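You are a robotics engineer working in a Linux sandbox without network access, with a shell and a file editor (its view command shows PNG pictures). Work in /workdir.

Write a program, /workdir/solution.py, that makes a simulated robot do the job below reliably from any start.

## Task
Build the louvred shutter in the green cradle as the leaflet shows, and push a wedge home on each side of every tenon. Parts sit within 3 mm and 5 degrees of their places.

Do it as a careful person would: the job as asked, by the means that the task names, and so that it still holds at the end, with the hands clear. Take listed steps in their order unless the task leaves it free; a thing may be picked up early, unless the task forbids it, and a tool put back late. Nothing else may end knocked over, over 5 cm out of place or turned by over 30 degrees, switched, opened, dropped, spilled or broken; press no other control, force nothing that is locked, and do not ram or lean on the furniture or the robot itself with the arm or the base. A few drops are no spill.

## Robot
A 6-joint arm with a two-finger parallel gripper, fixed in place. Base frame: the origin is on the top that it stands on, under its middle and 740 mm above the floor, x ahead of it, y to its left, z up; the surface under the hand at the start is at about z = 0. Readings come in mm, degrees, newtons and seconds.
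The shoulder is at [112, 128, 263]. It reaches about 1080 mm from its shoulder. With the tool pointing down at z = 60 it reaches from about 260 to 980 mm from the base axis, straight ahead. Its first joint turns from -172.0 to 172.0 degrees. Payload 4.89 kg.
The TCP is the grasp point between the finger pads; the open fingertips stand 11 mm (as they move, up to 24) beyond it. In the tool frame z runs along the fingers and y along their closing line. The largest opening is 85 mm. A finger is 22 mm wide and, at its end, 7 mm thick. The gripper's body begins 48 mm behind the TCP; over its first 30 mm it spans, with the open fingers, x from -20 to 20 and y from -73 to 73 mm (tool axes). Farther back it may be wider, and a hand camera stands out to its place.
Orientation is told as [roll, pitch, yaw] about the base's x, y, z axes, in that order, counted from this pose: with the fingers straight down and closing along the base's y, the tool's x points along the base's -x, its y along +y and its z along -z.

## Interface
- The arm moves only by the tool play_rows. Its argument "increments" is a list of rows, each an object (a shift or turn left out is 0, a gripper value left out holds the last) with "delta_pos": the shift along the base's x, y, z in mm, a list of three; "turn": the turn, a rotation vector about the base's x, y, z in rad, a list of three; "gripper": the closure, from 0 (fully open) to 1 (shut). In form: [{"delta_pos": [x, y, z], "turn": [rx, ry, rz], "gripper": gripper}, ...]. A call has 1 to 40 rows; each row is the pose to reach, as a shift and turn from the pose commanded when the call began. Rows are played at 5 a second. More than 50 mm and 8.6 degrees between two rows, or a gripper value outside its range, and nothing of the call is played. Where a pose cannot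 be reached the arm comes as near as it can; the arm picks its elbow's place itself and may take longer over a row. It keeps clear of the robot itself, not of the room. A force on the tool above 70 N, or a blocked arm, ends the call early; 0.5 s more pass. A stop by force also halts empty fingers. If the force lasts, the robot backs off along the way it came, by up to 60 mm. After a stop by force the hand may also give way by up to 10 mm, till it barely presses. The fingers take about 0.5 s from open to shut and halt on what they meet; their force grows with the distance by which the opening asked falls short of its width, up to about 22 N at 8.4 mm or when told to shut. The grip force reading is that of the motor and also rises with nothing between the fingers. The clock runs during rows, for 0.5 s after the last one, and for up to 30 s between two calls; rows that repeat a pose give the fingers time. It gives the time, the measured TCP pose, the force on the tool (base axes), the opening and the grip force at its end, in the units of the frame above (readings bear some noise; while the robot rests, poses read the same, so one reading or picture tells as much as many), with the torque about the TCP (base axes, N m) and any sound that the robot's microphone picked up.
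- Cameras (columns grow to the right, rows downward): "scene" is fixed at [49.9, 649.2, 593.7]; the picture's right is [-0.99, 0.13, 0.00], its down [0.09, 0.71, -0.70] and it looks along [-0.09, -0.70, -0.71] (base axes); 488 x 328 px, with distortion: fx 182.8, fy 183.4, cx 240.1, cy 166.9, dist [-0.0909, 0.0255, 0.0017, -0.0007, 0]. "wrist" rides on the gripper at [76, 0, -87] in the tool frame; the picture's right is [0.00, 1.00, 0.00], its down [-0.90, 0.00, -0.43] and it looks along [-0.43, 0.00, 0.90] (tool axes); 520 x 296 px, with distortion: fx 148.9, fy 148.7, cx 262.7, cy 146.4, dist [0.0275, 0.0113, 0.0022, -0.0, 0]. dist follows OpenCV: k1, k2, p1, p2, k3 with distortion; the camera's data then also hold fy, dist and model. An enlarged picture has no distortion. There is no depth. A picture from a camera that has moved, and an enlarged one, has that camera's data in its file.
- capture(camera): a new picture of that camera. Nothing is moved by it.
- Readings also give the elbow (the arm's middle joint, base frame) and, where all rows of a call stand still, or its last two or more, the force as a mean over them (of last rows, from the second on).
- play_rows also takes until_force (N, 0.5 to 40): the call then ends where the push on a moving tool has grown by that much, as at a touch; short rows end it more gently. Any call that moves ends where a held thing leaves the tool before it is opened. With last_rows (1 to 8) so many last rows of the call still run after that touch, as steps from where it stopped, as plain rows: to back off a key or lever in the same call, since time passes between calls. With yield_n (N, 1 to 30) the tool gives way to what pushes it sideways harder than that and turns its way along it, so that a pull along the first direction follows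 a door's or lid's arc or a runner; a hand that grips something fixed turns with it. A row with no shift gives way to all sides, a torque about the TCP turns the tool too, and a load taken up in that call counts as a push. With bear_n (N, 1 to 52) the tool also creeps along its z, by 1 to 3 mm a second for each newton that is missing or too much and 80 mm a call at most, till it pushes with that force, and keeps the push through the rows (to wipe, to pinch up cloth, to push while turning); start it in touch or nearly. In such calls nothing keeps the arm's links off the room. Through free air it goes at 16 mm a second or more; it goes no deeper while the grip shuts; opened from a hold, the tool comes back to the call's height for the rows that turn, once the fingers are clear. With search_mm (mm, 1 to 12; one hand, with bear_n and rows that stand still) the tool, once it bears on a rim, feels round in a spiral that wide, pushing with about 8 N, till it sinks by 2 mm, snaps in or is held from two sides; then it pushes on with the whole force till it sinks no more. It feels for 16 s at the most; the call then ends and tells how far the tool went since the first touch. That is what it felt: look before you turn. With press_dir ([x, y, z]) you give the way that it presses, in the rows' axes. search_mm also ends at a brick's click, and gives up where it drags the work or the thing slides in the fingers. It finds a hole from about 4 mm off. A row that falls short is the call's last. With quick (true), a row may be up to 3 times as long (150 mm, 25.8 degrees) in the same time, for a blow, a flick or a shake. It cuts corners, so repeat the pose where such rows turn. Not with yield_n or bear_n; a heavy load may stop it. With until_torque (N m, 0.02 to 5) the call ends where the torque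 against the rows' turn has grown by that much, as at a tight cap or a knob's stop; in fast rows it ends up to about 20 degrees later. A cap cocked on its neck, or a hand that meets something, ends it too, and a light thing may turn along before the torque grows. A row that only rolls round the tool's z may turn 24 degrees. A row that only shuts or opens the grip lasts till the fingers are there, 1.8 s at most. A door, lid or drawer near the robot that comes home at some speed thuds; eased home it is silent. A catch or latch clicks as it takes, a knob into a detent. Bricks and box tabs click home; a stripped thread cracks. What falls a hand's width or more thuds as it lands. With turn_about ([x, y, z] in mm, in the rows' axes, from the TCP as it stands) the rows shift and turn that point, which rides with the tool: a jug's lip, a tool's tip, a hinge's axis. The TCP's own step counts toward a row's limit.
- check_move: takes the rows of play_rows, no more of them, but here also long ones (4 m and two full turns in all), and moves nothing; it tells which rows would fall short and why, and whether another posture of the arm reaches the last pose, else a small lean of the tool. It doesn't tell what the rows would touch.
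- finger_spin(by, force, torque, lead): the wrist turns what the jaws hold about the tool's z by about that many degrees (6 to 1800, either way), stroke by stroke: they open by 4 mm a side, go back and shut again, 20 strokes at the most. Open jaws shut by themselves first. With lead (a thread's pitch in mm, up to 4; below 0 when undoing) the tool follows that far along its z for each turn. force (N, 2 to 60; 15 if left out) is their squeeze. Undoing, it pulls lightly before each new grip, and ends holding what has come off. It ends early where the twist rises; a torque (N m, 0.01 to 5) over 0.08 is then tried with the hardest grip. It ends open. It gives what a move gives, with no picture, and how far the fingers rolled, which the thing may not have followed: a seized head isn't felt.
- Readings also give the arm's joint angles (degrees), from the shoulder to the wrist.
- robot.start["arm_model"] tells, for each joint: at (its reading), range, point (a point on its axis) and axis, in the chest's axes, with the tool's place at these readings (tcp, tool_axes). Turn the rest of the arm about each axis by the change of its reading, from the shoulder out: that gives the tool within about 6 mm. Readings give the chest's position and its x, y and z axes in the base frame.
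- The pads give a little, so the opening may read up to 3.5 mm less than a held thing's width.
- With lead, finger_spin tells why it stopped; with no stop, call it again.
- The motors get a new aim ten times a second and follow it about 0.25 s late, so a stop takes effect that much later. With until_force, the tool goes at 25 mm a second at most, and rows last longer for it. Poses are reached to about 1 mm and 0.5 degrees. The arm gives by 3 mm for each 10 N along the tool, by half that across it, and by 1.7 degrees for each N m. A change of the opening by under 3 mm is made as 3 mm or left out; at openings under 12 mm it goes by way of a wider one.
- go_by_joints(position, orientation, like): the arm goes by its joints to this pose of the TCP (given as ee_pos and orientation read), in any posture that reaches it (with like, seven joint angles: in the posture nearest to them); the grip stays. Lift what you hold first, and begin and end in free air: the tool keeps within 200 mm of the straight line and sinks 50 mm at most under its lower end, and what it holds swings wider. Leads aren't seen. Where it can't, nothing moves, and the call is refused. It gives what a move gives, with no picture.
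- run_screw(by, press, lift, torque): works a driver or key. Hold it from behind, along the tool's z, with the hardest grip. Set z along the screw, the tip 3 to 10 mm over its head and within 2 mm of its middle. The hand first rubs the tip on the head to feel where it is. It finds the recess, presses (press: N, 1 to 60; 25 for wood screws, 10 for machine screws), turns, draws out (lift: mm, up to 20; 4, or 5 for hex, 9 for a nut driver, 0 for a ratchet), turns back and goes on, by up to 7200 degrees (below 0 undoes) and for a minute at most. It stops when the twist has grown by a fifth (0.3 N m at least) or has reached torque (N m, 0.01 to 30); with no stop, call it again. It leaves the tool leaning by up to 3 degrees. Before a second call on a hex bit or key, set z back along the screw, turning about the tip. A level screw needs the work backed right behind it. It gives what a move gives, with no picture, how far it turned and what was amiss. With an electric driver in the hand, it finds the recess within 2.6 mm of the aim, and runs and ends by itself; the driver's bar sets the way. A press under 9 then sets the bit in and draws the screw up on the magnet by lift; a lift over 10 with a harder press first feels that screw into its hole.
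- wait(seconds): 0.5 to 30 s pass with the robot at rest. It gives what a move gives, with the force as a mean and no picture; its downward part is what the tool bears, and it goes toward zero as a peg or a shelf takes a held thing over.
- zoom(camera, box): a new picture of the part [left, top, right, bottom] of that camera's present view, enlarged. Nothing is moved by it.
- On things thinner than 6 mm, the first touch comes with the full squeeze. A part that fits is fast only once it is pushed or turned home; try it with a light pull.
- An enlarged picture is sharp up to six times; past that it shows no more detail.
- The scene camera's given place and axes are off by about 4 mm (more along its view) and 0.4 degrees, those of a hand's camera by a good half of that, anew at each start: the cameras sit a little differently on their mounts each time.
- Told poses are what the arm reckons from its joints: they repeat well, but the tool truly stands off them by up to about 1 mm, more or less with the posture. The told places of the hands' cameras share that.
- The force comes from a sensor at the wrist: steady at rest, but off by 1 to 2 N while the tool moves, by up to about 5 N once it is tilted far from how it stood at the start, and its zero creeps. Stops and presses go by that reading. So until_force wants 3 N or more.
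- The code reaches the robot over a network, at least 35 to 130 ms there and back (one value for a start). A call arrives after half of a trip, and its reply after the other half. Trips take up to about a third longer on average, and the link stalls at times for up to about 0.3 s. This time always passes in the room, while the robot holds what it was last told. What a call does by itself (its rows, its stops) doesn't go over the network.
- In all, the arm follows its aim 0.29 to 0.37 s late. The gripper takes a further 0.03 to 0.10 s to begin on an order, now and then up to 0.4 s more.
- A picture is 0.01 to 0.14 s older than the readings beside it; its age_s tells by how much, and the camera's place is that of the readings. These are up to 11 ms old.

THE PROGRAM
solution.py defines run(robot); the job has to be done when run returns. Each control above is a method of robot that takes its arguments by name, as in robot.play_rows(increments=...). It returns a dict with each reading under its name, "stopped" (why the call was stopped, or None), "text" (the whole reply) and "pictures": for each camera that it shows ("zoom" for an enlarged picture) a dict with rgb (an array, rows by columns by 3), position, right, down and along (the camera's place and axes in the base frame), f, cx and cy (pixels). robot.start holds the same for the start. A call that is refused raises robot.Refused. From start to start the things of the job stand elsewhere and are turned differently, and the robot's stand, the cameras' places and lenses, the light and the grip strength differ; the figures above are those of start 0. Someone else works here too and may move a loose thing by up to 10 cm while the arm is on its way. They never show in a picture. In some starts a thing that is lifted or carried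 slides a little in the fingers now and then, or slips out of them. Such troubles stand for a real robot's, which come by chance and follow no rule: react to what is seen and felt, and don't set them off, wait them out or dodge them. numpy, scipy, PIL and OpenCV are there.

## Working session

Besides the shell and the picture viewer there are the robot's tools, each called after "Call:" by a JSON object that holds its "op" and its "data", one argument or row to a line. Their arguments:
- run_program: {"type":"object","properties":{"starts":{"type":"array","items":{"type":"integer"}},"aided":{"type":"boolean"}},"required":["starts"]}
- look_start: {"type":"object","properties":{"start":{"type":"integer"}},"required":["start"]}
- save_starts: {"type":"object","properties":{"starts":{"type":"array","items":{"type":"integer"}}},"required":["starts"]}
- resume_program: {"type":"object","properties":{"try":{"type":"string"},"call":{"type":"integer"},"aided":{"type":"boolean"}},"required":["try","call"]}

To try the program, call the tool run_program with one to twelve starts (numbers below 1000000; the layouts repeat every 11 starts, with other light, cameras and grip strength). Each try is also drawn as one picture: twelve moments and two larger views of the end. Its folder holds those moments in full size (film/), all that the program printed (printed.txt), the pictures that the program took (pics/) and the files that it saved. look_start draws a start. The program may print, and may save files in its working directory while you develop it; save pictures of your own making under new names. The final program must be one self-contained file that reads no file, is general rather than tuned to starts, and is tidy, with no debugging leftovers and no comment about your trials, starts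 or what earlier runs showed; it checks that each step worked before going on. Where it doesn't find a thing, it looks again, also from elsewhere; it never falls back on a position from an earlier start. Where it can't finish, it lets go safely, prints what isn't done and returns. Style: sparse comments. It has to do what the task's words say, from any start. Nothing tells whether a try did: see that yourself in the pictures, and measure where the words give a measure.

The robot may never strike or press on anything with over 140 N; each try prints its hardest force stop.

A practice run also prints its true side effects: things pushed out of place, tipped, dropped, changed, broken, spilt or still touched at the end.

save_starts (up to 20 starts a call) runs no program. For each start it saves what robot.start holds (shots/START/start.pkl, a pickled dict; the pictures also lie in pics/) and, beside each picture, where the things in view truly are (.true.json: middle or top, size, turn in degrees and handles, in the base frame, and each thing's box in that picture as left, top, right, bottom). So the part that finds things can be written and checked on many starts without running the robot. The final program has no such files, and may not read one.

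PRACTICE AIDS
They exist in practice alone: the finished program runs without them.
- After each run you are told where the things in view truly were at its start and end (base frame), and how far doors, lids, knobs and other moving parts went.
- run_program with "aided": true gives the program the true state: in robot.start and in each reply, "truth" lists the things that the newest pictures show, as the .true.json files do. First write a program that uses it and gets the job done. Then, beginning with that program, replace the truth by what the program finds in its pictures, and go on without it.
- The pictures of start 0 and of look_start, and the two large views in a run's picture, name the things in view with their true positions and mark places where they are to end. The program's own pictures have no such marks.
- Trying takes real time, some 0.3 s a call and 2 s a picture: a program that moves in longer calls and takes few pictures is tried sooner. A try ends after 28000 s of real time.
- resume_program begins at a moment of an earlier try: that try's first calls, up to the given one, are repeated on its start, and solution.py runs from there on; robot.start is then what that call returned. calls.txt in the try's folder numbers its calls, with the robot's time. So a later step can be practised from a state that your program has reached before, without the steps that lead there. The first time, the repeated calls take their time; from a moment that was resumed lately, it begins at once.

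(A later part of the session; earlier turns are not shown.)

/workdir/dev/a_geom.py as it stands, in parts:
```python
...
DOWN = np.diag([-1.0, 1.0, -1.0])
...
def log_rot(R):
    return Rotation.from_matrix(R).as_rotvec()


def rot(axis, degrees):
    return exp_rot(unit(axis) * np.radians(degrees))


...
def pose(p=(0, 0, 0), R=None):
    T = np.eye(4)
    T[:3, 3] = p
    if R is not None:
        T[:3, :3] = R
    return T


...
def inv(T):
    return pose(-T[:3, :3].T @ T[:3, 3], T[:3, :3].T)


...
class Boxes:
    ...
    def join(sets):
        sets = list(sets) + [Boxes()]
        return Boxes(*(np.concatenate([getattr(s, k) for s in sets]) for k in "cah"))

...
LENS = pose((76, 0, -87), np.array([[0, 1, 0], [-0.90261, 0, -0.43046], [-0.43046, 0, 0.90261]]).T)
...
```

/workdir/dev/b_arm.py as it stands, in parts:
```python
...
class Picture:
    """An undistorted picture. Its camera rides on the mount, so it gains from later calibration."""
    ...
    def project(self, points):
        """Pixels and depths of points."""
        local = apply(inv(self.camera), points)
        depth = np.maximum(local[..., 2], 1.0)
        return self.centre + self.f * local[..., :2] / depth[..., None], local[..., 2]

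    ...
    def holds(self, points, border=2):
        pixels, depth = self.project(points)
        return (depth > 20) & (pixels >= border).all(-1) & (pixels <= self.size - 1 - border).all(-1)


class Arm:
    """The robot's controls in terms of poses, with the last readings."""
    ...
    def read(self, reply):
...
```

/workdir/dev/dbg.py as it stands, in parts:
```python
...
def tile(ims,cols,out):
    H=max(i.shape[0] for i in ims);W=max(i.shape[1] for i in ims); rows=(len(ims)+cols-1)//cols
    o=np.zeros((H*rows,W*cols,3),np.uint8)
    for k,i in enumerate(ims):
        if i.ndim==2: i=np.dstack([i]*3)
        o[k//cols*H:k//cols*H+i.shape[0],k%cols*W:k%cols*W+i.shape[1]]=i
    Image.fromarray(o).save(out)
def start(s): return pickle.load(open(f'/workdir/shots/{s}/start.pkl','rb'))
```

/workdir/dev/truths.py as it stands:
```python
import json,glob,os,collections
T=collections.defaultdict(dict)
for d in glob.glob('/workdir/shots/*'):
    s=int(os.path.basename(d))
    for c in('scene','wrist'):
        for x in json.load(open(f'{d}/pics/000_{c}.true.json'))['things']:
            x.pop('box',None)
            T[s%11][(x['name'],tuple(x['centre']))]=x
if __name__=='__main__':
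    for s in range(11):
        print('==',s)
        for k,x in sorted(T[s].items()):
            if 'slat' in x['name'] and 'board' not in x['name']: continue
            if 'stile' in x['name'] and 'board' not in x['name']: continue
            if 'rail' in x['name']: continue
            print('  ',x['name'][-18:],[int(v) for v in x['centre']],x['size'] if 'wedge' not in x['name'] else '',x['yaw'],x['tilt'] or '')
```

View /workdir/pics/m.png

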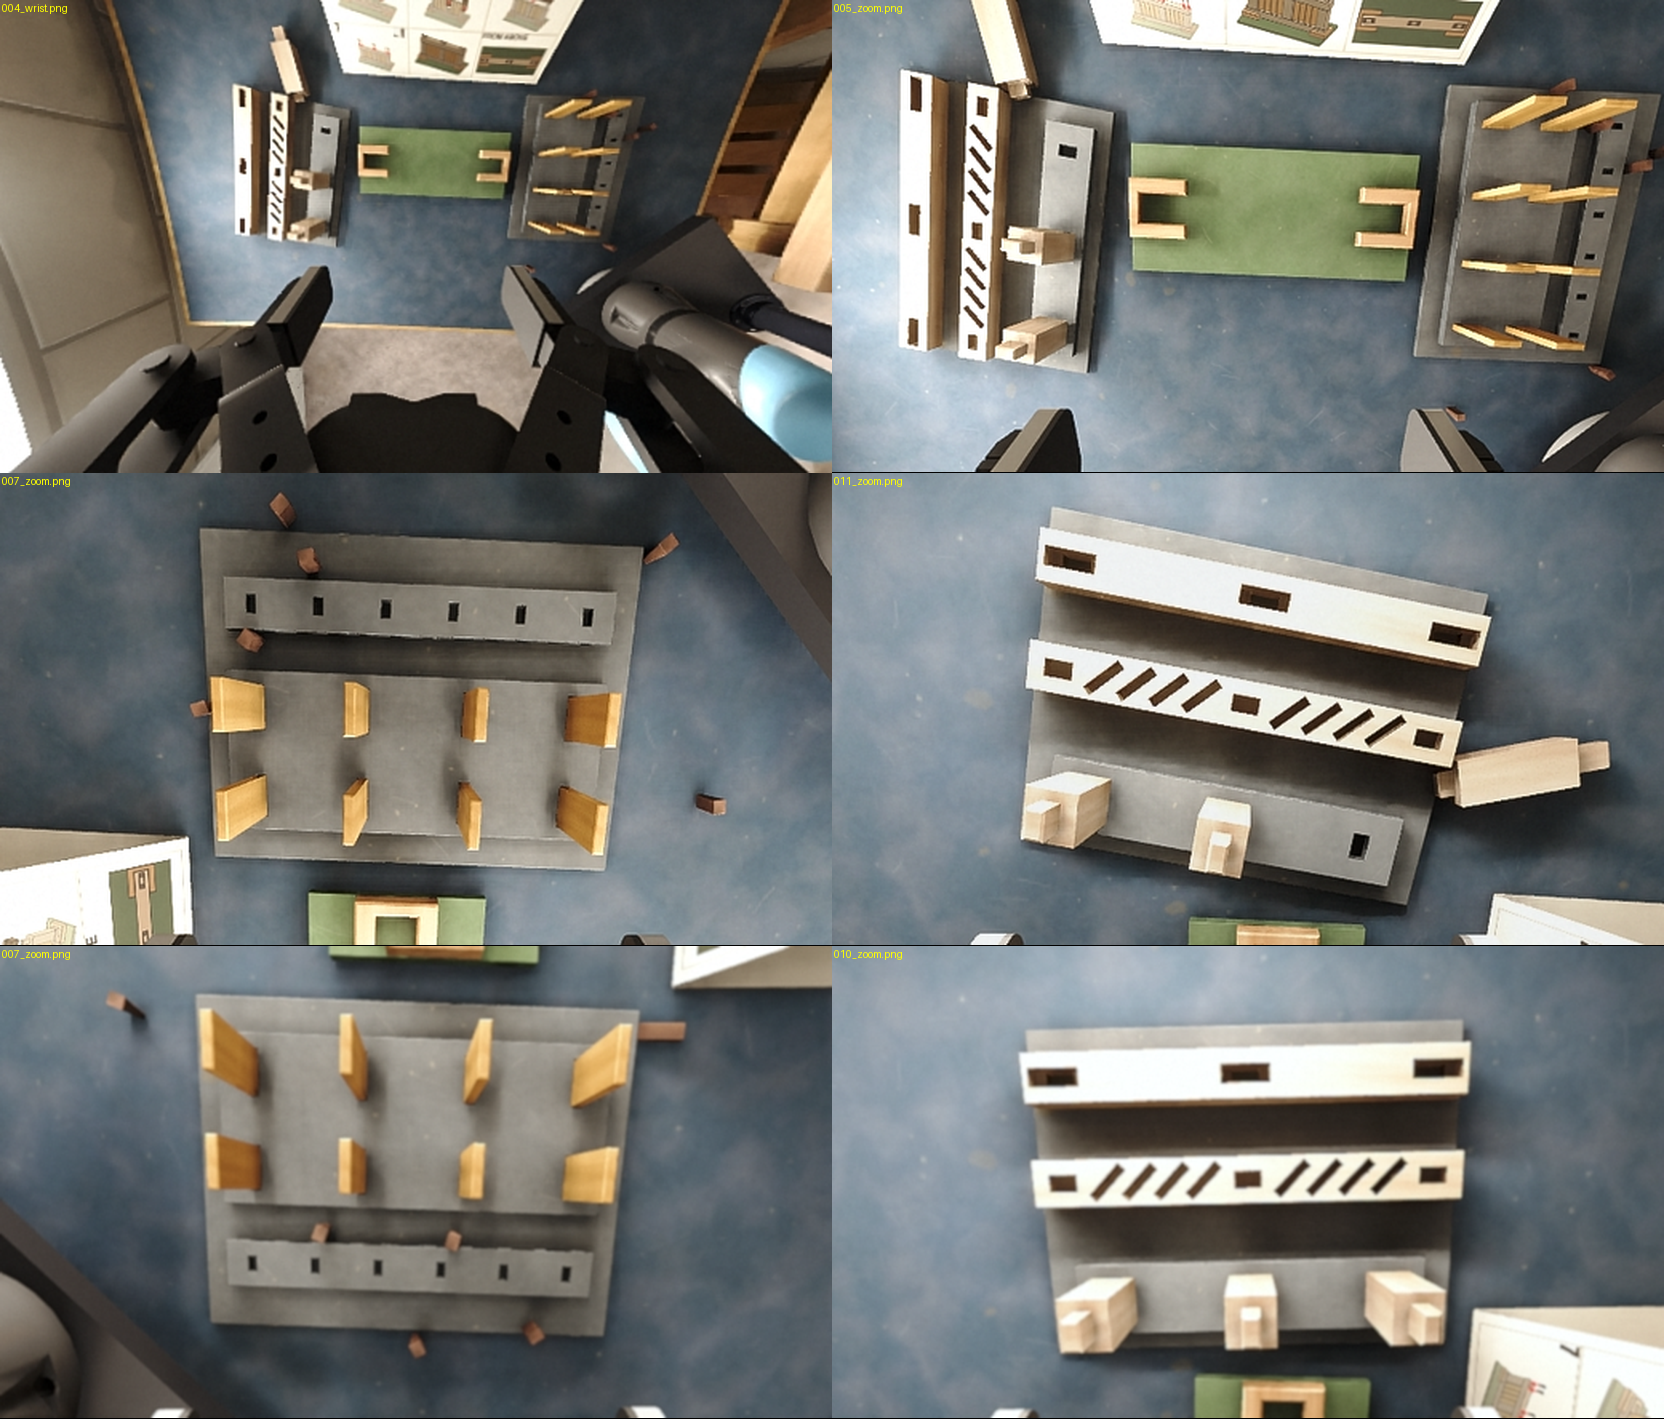

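View /workdir/pics/m2.png

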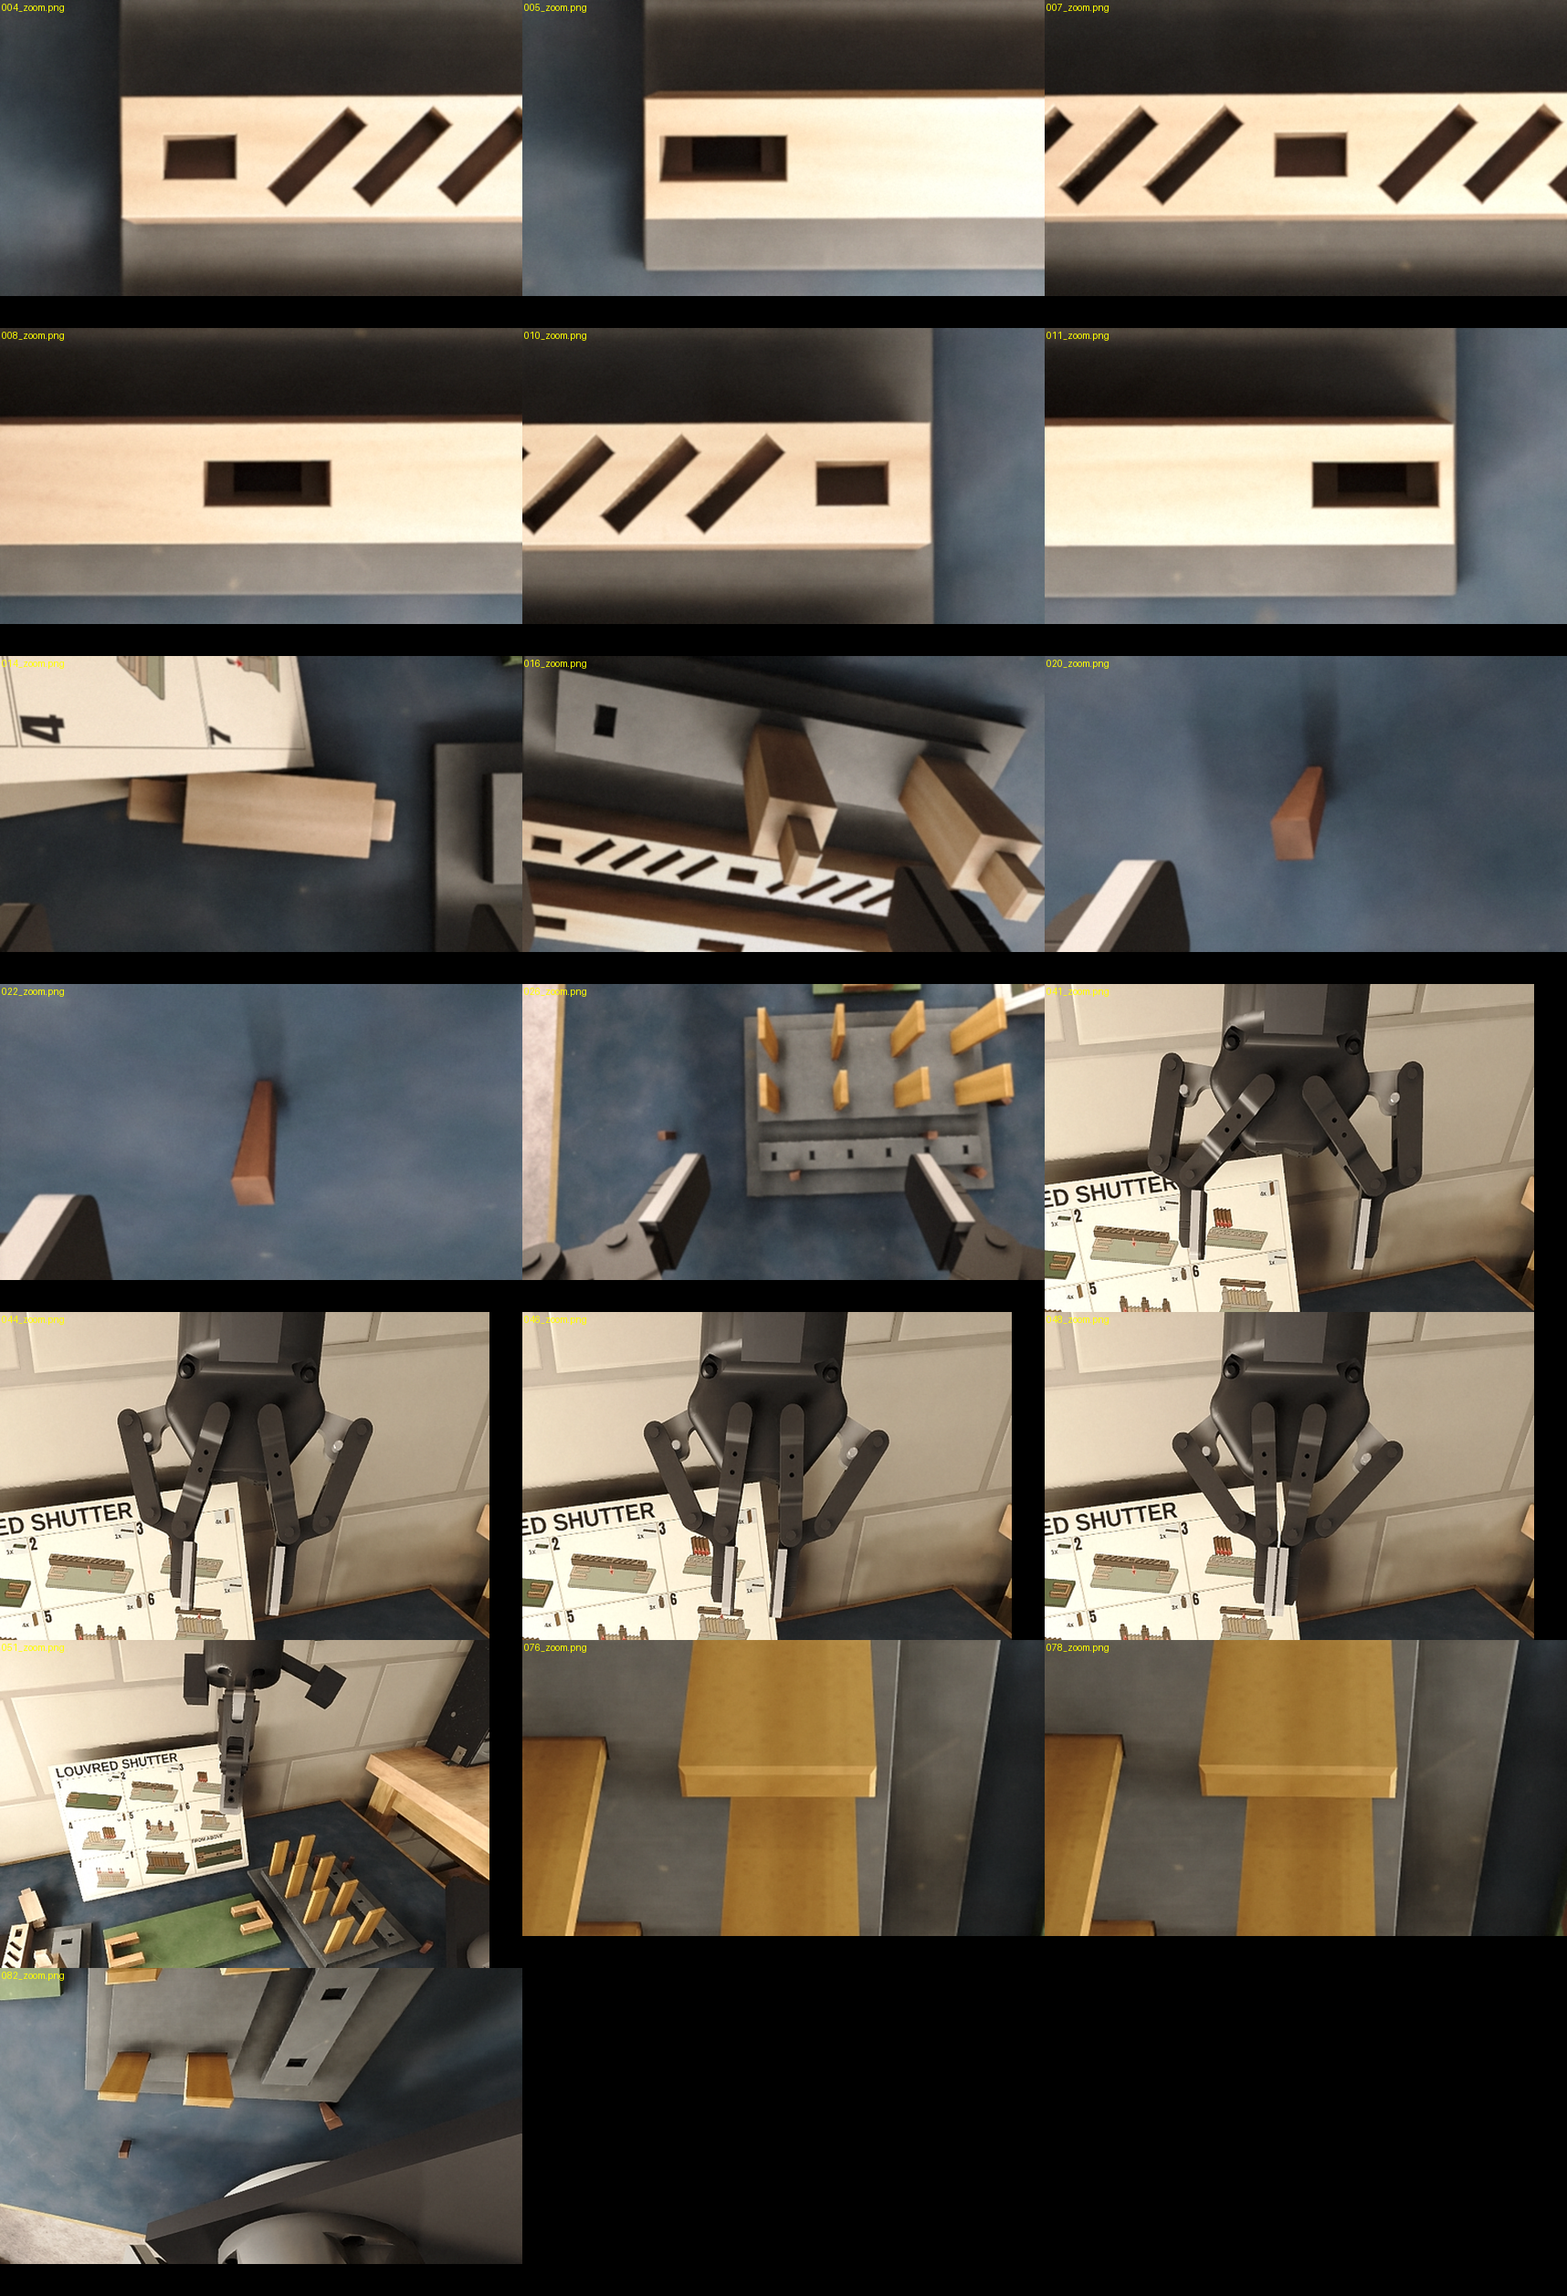

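```bash
cd /workdir/dev && cat > t6.py <<'EOF'
from dbg import *
from a_geom import *
exec(open('b_arm.py').read())
def chroma(rgb):
    l=np.log(cv2.GaussianBlur(rgb,(0,0),0.7).astype(np.float32)+8)
    return l[...,0]-l[...,2], 2*l[...,1]-l[...,0]-l[...,2]
import glob
ims=[]
for f in ['012_start7/pics/005_zoom','012_start7/pics/007_zoom','012_start10/pics/007_zoom','004_start3/pics/014_zoom','004_start3/pics/016_zoom']:
    rgb=np.array(Image.open(f'../runs/{f}.png').convert('RGB'))
    a,b=chroma(rgb)
    ims+=[rgb,cv2.applyColorMap(np.clip(128+a*110,0,255).astype(np.uint8),cv2.COLORMAP_TURBO)[...,::-1],cv2.applyColorMap(np.clip(128+b*160,0,255).astype(np.uint8),cv2.COLORMAP_TURBO)[...,::-1]]
tile(ims,3,'../pics/m.png')
# table colour over starts
for s in range(0,74,4):
    p=start(s)['pictures']
    o=[]
    for c in ('scene','wrist'):
        a,b=chroma(p[c]['rgb']); m=a<np.percentile(a,8)
        g=b>0.45
        o.append(f"{c} blue {np.median(a[m]):.2f} {np.median(b[m]):.2f} green n={g.sum():5d} {np.median(a[g]) if g.any() else 0:.2f} {np.median(b[g]) if g.any() else 0:.2f}")
    print(s,' | '.join(o))
EOF
python3 t6.py
```

```text
0 scene blue -0.22 0.02 green n= 2673 0.43 0.58 | wrist blue -0.21 -0.02 green n= 2195 0.41 0.50
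4 scene blue -0.24 0.04 green n=  212 0.37 0.49 | wrist blue -0.19 0.08 green n=  409 0.40 0.48
8 scene blue -0.31 -0.01 green n= 2130 0.41 0.58 | wrist blue -0.29 0.00 green n= 2965 0.32 0.48
12 scene blue -0.19 0.05 green n=  244 0.32 0.48 | wrist blue -0.12 0.06 green n=  164 1.05 0.47
16 scene blue -0.15 0.07 green n=  526 0.34 0.47 | wrist blue -0.24 0.07 green n= 8929 0.33 0.60
20 scene blue -0.21 0.02 green n= 3313 0.39 0.58 | wrist blue -0.20 0.02 green n= 6949 0.36 0.53
24 scene blue -0.24 0.04 green n=  725 0.34 0.47 | wrist blue -0.22 0.01 green n=  919 0.38 0.52
28 scene blue -0.20 0.04 green n=   52 0.33 0.48 | wrist blue -0.11 0.02 green n= 1795 0.41 0.48
32 scene blue -0.18 0.03 green n= 3095 0.37 0.50 | wrist blue -0.14 0.01 green n=   36 0.44 0.46
36 scene blue -0.26 0.04 green n=  688 0.30 0.47 | wrist blue -0.27 0.06 green n= 5060 0.28 0.53
40 scene blue -0.31 0.06 green n= 3522 0.27 0.53 | wrist blue -0.21 0.04 green n= 5888 0.33 0.50
44 scene blue -0.37 0.04 green n=  157 0.26 0.46 | wrist blue -0.14 0.01 green n=10996 0.40 0.50
48 scene blue -0.39 -0.05 green n=  108 0.84 0.53 | wrist blue -0.20 0.05 green n=  384 1.22 0.47
52 scene blue -0.20 0.01 green n= 2356 0.35 0.53 | wrist blue -0.26 0.01 green n= 5666 0.35 0.51
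56 scene blue -0.24 0.03 green n= 1765 0.33 0.50 | wrist blue -0.18 0.06 green n=  368 0.36 0.48
60 scene blue -0.16 0.04 green n= 1529 0.37 0.55 | wrist blue -0.13 0.05 green n=  530 0.43 0.52
64 scene blue -0.33 -0.10 green n= 2747 0.43 0.55 | wrist blue -0.21 -0.01 green n= 4534 0.40 0.53
68 scene blue -0.36 -0.09 green n= 2408 0.42 0.59 | wrist blue -0.18 0.01 green n= 4411 0.36 0.55
72 scene blue -0.21 0.06 green n= 2929 0.35 0.53 | wrist blue -0.24 0.06 green n=  427 0.31 0.48
```

View /workdir/pics/m.png

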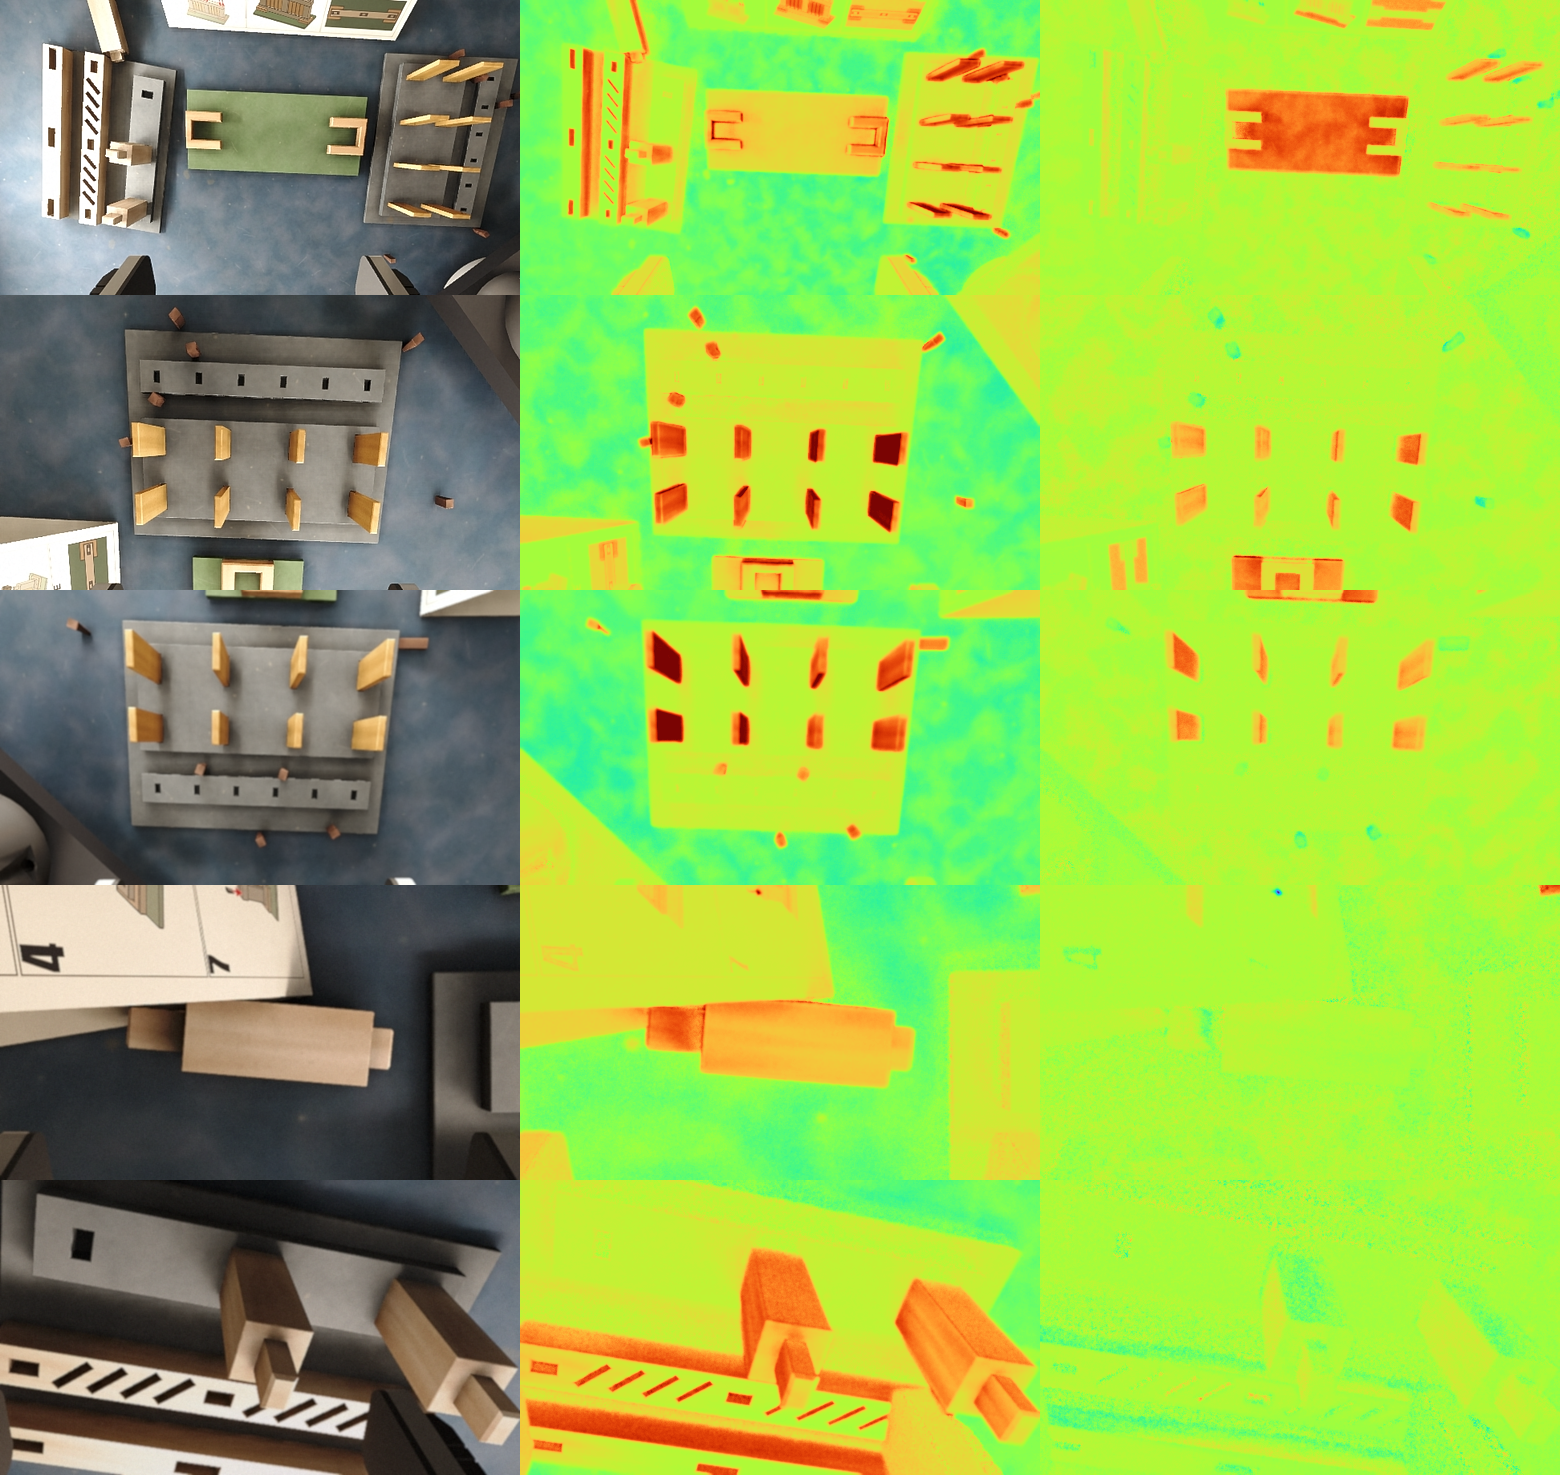

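```bash
cd /workdir/dev && cat > t7.py <<'EOF'
from dbg import *
from a_geom import *
exec(open('b_arm.py').read())
class R: pass
def logs(pic):
    l=np.log(cv2.GaussianBlur(pic.rgb,(0,0),0.7).astype(np.float32)+8); return l
CELL=5.0
gx,gy=np.meshgrid(np.arange(-500,1100,CELL),np.arange(-1000,1000,CELL))
def overhead(pic,field,z):
    P=np.dstack([gx,gy,np.full_like(gx,z)])
    uv,_=pic.project(P); uv=uv.astype(np.float32)
    return cv2.remap(field.astype(np.float32),uv[...,0],uv[...,1],cv2.INTER_LINEAR)*pic.holds(P)
def find(pics):
    ev=0
    for p in pics:
        l=logs(p); r,g,b=l[...,0],l[...,1],l[...,2]
        green=(g-r>0.0)&(2*g-r-b>0.27)&(r>b)
        blue=(b-r>0.04)
        ev=ev+overhead(p,green*1.0-blue*1.0-0.1*(~green),10)
    ev=np.clip(ev,-1,1.3).astype(np.float32)
    best=(-1e9,)
    k=np.arange(-45,46)*CELL; kx,ky=np.meshgrid(k,k)
    for yaw in range(0,180,3):
        c,s=np.cos(np.radians(yaw)),np.sin(np.radians(yaw))
        u,v=np.abs(kx*c+ky*s),np.abs(-kx*s+ky*c)
        inside=(u<185)&(v<75); ring=(u<205)&(v<100)&~inside
        sc=cv2.filter2D(ev,-1,inside.astype(np.float32),borderType=cv2.BORDER_CONSTANT)
        sc-=0.5*cv2.filter2D(np.maximum(ev,-0.3),-1,ring.astype(np.float32),borderType=cv2.BORDER_CONSTANT)
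        i=np.unravel_index(sc.argmax(),sc.shape)
        if sc[i]/inside.sum()>best[0]: best=(sc[i]/inside.sum(),gx[i],gy[i],yaw)
    return best
for lay in range(11):
    o=[]
    for s in range(lay,74,11):
        r=R(); r.start=start(s); a=Arm(r)
        b=find([Picture(r.start['pictures']['scene']),Picture(r.start['pictures']['wrist'],a)])
        o.append(f"{b[0]:.2f} {b[1]:.0f},{b[2]:.0f},{b[3]}")
    print(lay,' | '.join(o))
EOF
time python3 t7.py; python3 - <<'EOF'
from dbg import *
for s in range(22):
    p=start(s); print(s,np.round(p['ee_pos']),np.round(p['orientation']),np.round(p['pictures']['scene']['position']))
from truths import T
for l in range(11):
    print(l,[(x['name'],x['centre'],x['size'],x['yaw']) for x in T[l].values() if not any(k in x['name'] for k in ('wedge','rail','oak slat','er stile'))][:4])
EOF
```

```text
0 0.78 305,190,135 | 0.98 305,185,135 | 0.97 305,180,135 | 1.00 300,190,135 | 0.99 310,185,135 | 1.00 300,190,135 | 1.03 305,190,135
1 0.98 610,115,45 | 0.99 615,120,45 | 1.02 610,120,45 | 0.91 610,115,45 | 0.99 605,115,45 | 0.97 615,120,45 | 1.00 610,110,45
2 0.85 310,185,135 | 0.90 325,170,135 | 0.74 300,185,135 | 1.00 315,180,135 | 0.74 315,175,135 | 0.90 315,185,135 | 0.80 310,180,135
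3 1.06 360,140,135 | 1.02 350,145,135 | 0.92 345,150,135 | 1.02 355,145,135 | 1.02 350,145,135 | 0.62 345,155,135 | 1.03 350,140,135
4 0.99 605,120,45 | 1.03 610,115,45 | 0.98 605,110,45 | 0.97 615,115,45 | 0.88 615,115,45 | 0.74 615,120,45 | 0.99 610,115,45
5 1.01 315,105,135 | 0.99 310,110,135 | 0.77 315,105,135 | 1.06 315,110,135 | 1.01 300,125,135 | 0.74 320,100,135 | 0.96 305,115,135
6 0.79 605,115,45 | 0.97 615,115,45 | 0.99 610,115,45 | 1.01 610,110,45 | 0.94 605,110,45 | 0.81 615,115,45 | 1.01 610,115,45
7 1.01 610,115,45 | 0.93 610,110,45 | 0.98 610,120,45 | 1.00 610,115,45 | 1.00 610,115,45 | 1.02 615,120,45 | 0.93 615,120,45
8 0.81 310,115,135 | 0.76 315,110,135 | 0.77 325,110,135 | 0.91 310,115,135 | 0.84 315,110,135 | 0.92 315,115,135
9 1.03 390,105,135 | 0.93 380,120,135 | 1.03 385,110,135 | 0.95 375,120,135 | 0.92 380,115,135 | 0.82 375,120,135
10 1.00 610,110,45 | 1.01 610,120,45 | 0.92 610,115,45 | 0.96 610,115,45 | 1.05 610,115,45 | 0.95 610,120,45
0 [573. -66. 332.] [0. 0. 0.] [ 50. 649. 594.]
1 [496. 182. 292.] [0. 0. 0.] [ 221. -499.  594.]
2 [521. -45. 249.] [0. 0. 0.] [ 50. 499. 754.]
3 [385. 408. 260.] [0. 0. 0.] [ 50. 500. 593.]
4 [436.  47. 344.] [ 0.  0. -0.] [ 219. -498.  752.]
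5 [388. 222. 328.] [-0.  0.  0.] [ 50. 500. 593.]
6 [312. 312. 272.] [-0. -0.  0.] [  51. -649.  594.]
7 [ 424. -196.  322.] [0. 0. 0.] [400. 499. 594.]
8 [ 543. -191.  281.] [-0. -0.  0.] [ 50. 499. 754.]
9 [462. 359. 272.] [0. 0. 0.] [ 51. 500. 594.]
10 [604.  71. 336.] [0. 0. 0.] [400. 500. 753.]
11 [369. 298. 319.] [ 0. -0.  0.] [ 400. -499.  754.]
12 [428. 137. 244.] [0. 0. 0.] [ 221. -500.  594.]
13 [484. 125. 328.] [ 0. -0.  0.] [ 50. 649. 594.]
14 [246. 589. 256.] [ 0. -0.  0.] [ 51. 500. 594.]
15 [475. 190. 318.] [0. 0. 0.] [ 220. -499.  594.]
16 [356. 155. 315.] [0. 0. 0.] [ 400. -646.  752.]
17 [491. -41. 323.] [ 0. -0.  0.] [  51. -649.  594.]
18 [445. 101. 316.] [0. 0. 0.] [ 220. -499.  594.]
19 [ 594. -202.  300.] [0. 0. 0.] [ 51. 500. 753.]
20 [552.  27. 338.] [0. 0. 0.] [220. 499. 594.]
21 [530. -72. 271.] [0. 0. 0.] [401. 500. 754.]
0 [('louvred shutter leaflet', [509.0, 382.0, 133.0], [420.0, 193.0, 265.0], -45.0)]
1 []
2 []
3 [('stile parts board', [76.0, 383.0, 11.0], [250.0, 330.0, 22.0], -54.0), ('louvred shutter leaflet', [544.0, 346.0, 133.0], [420.0, 193.0, 265.0], -45.0)]
4 []
5 []
6 []
7 []
8 [('slat parts board', [534.0, -124.0, 11.0], [250.0, 330.0, 22.0], -45.0)]
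9 []
10 []
real	0m33.654s
user	0m33.378s
sys	0m0.725s
```

```bash
cd /workdir/dev && cat ../runs/012_start7/pics/007_zoom.json; echo; cat ../runs/012_start7/pics/004_wrist.json; echo; python3 - <<'EOF'
import pickle,numpy as np
from a_geom import *
for run in ('012_start7','012_start10'):
  L=pickle.load(open(f'../runs/{run}/log.pkl','rb'))
  for name,kw,r in L:
    if isinstance(r,str): continue
    if 'ee_pos' in r:
        ro,pi,ya=r['orientation']; T=pose(r['ee_pos'],rot(Z,ya)@rot(Y,pi)@rot(X,ro)@DOWN)
    for k,p in r.get('pictures',{}).items():
        if k=='scene': continue
        C=pose(p['position'],np.array([p['right'],p['down'],p['along']]).T); M=inv(T@LENS)@C
        print(name,k,M[:3,3].round(2),np.degrees(log_rot(M[:3,:3])).round(2),p['f'],p['cx'],p['cy'],p.get('age_s'))
EOF
```

```text
{"position": [373.3, -109.7, 479.3], "right": [-0.7331, 0.6801, 0.001], "down": [0.6606, 0.7117, 0.239], "along": [0.1619, 0.1758, -0.971], "f": 360.2, "cx": 260.4, "cy": 240.5, "age_s": 0.02}
{"position": [609.6, 156.1, 599.8], "right": [-0.6785, -0.7346, -0.0021], "down": [-0.7154, 0.6601, 0.229], "along": [-0.1669, 0.1569, -0.9734], "f": 148.9, "cx": 262.7, "cy": 146.4, "fy": 148.7, "dist": [0.0275, 0.0113, 0.0022, -0.0, 0], "model": "radial", "age_s": 0.019}
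start wrist [0.6  0.51 1.02] [-0.    0.06 -0.08] 148.9 262.7 146.4 0.035
capture wrist [-0.48 -0.01  0.71] [-0.04 -0.1  -0.1 ] 148.9 262.7 146.4 0.019
zoom zoom [-0.41 -0.07  0.69] [-0.06 -0.12 -0.08] 285.0 259.3 217.8 0.046
zoom zoom [-0.6   1.    0.87] [ 0.07  0.09 -0.13] 360.2 260.4 240.5 0.02
zoom zoom [-0.19 -0.31  0.65] [ 0.12  0.   -0.11] 363.1 258.0 240.1 0.022
start wrist [-0.2  -0.4   0.14] [-0.05  0.01 -0.01] 148.9 262.7 146.4 0.04
capture wrist [-0.54  0.47  0.74] [0.02 0.07 0.08] 148.9 262.7 146.4 0.026
zoom zoom [-0.54  0.47  0.74] [0.03 0.08 0.07] 283.4 260.3 220.0 0.03
zoom zoom [0.36 0.49 0.93] [-0.02 -0.07  0.03] 363.1 259.2 237.7 0.053
zoom zoom [0.04 0.72 1.  ] [ 0.02 -0.05  0.04] 360.2 262.6 238.2 0.042
```

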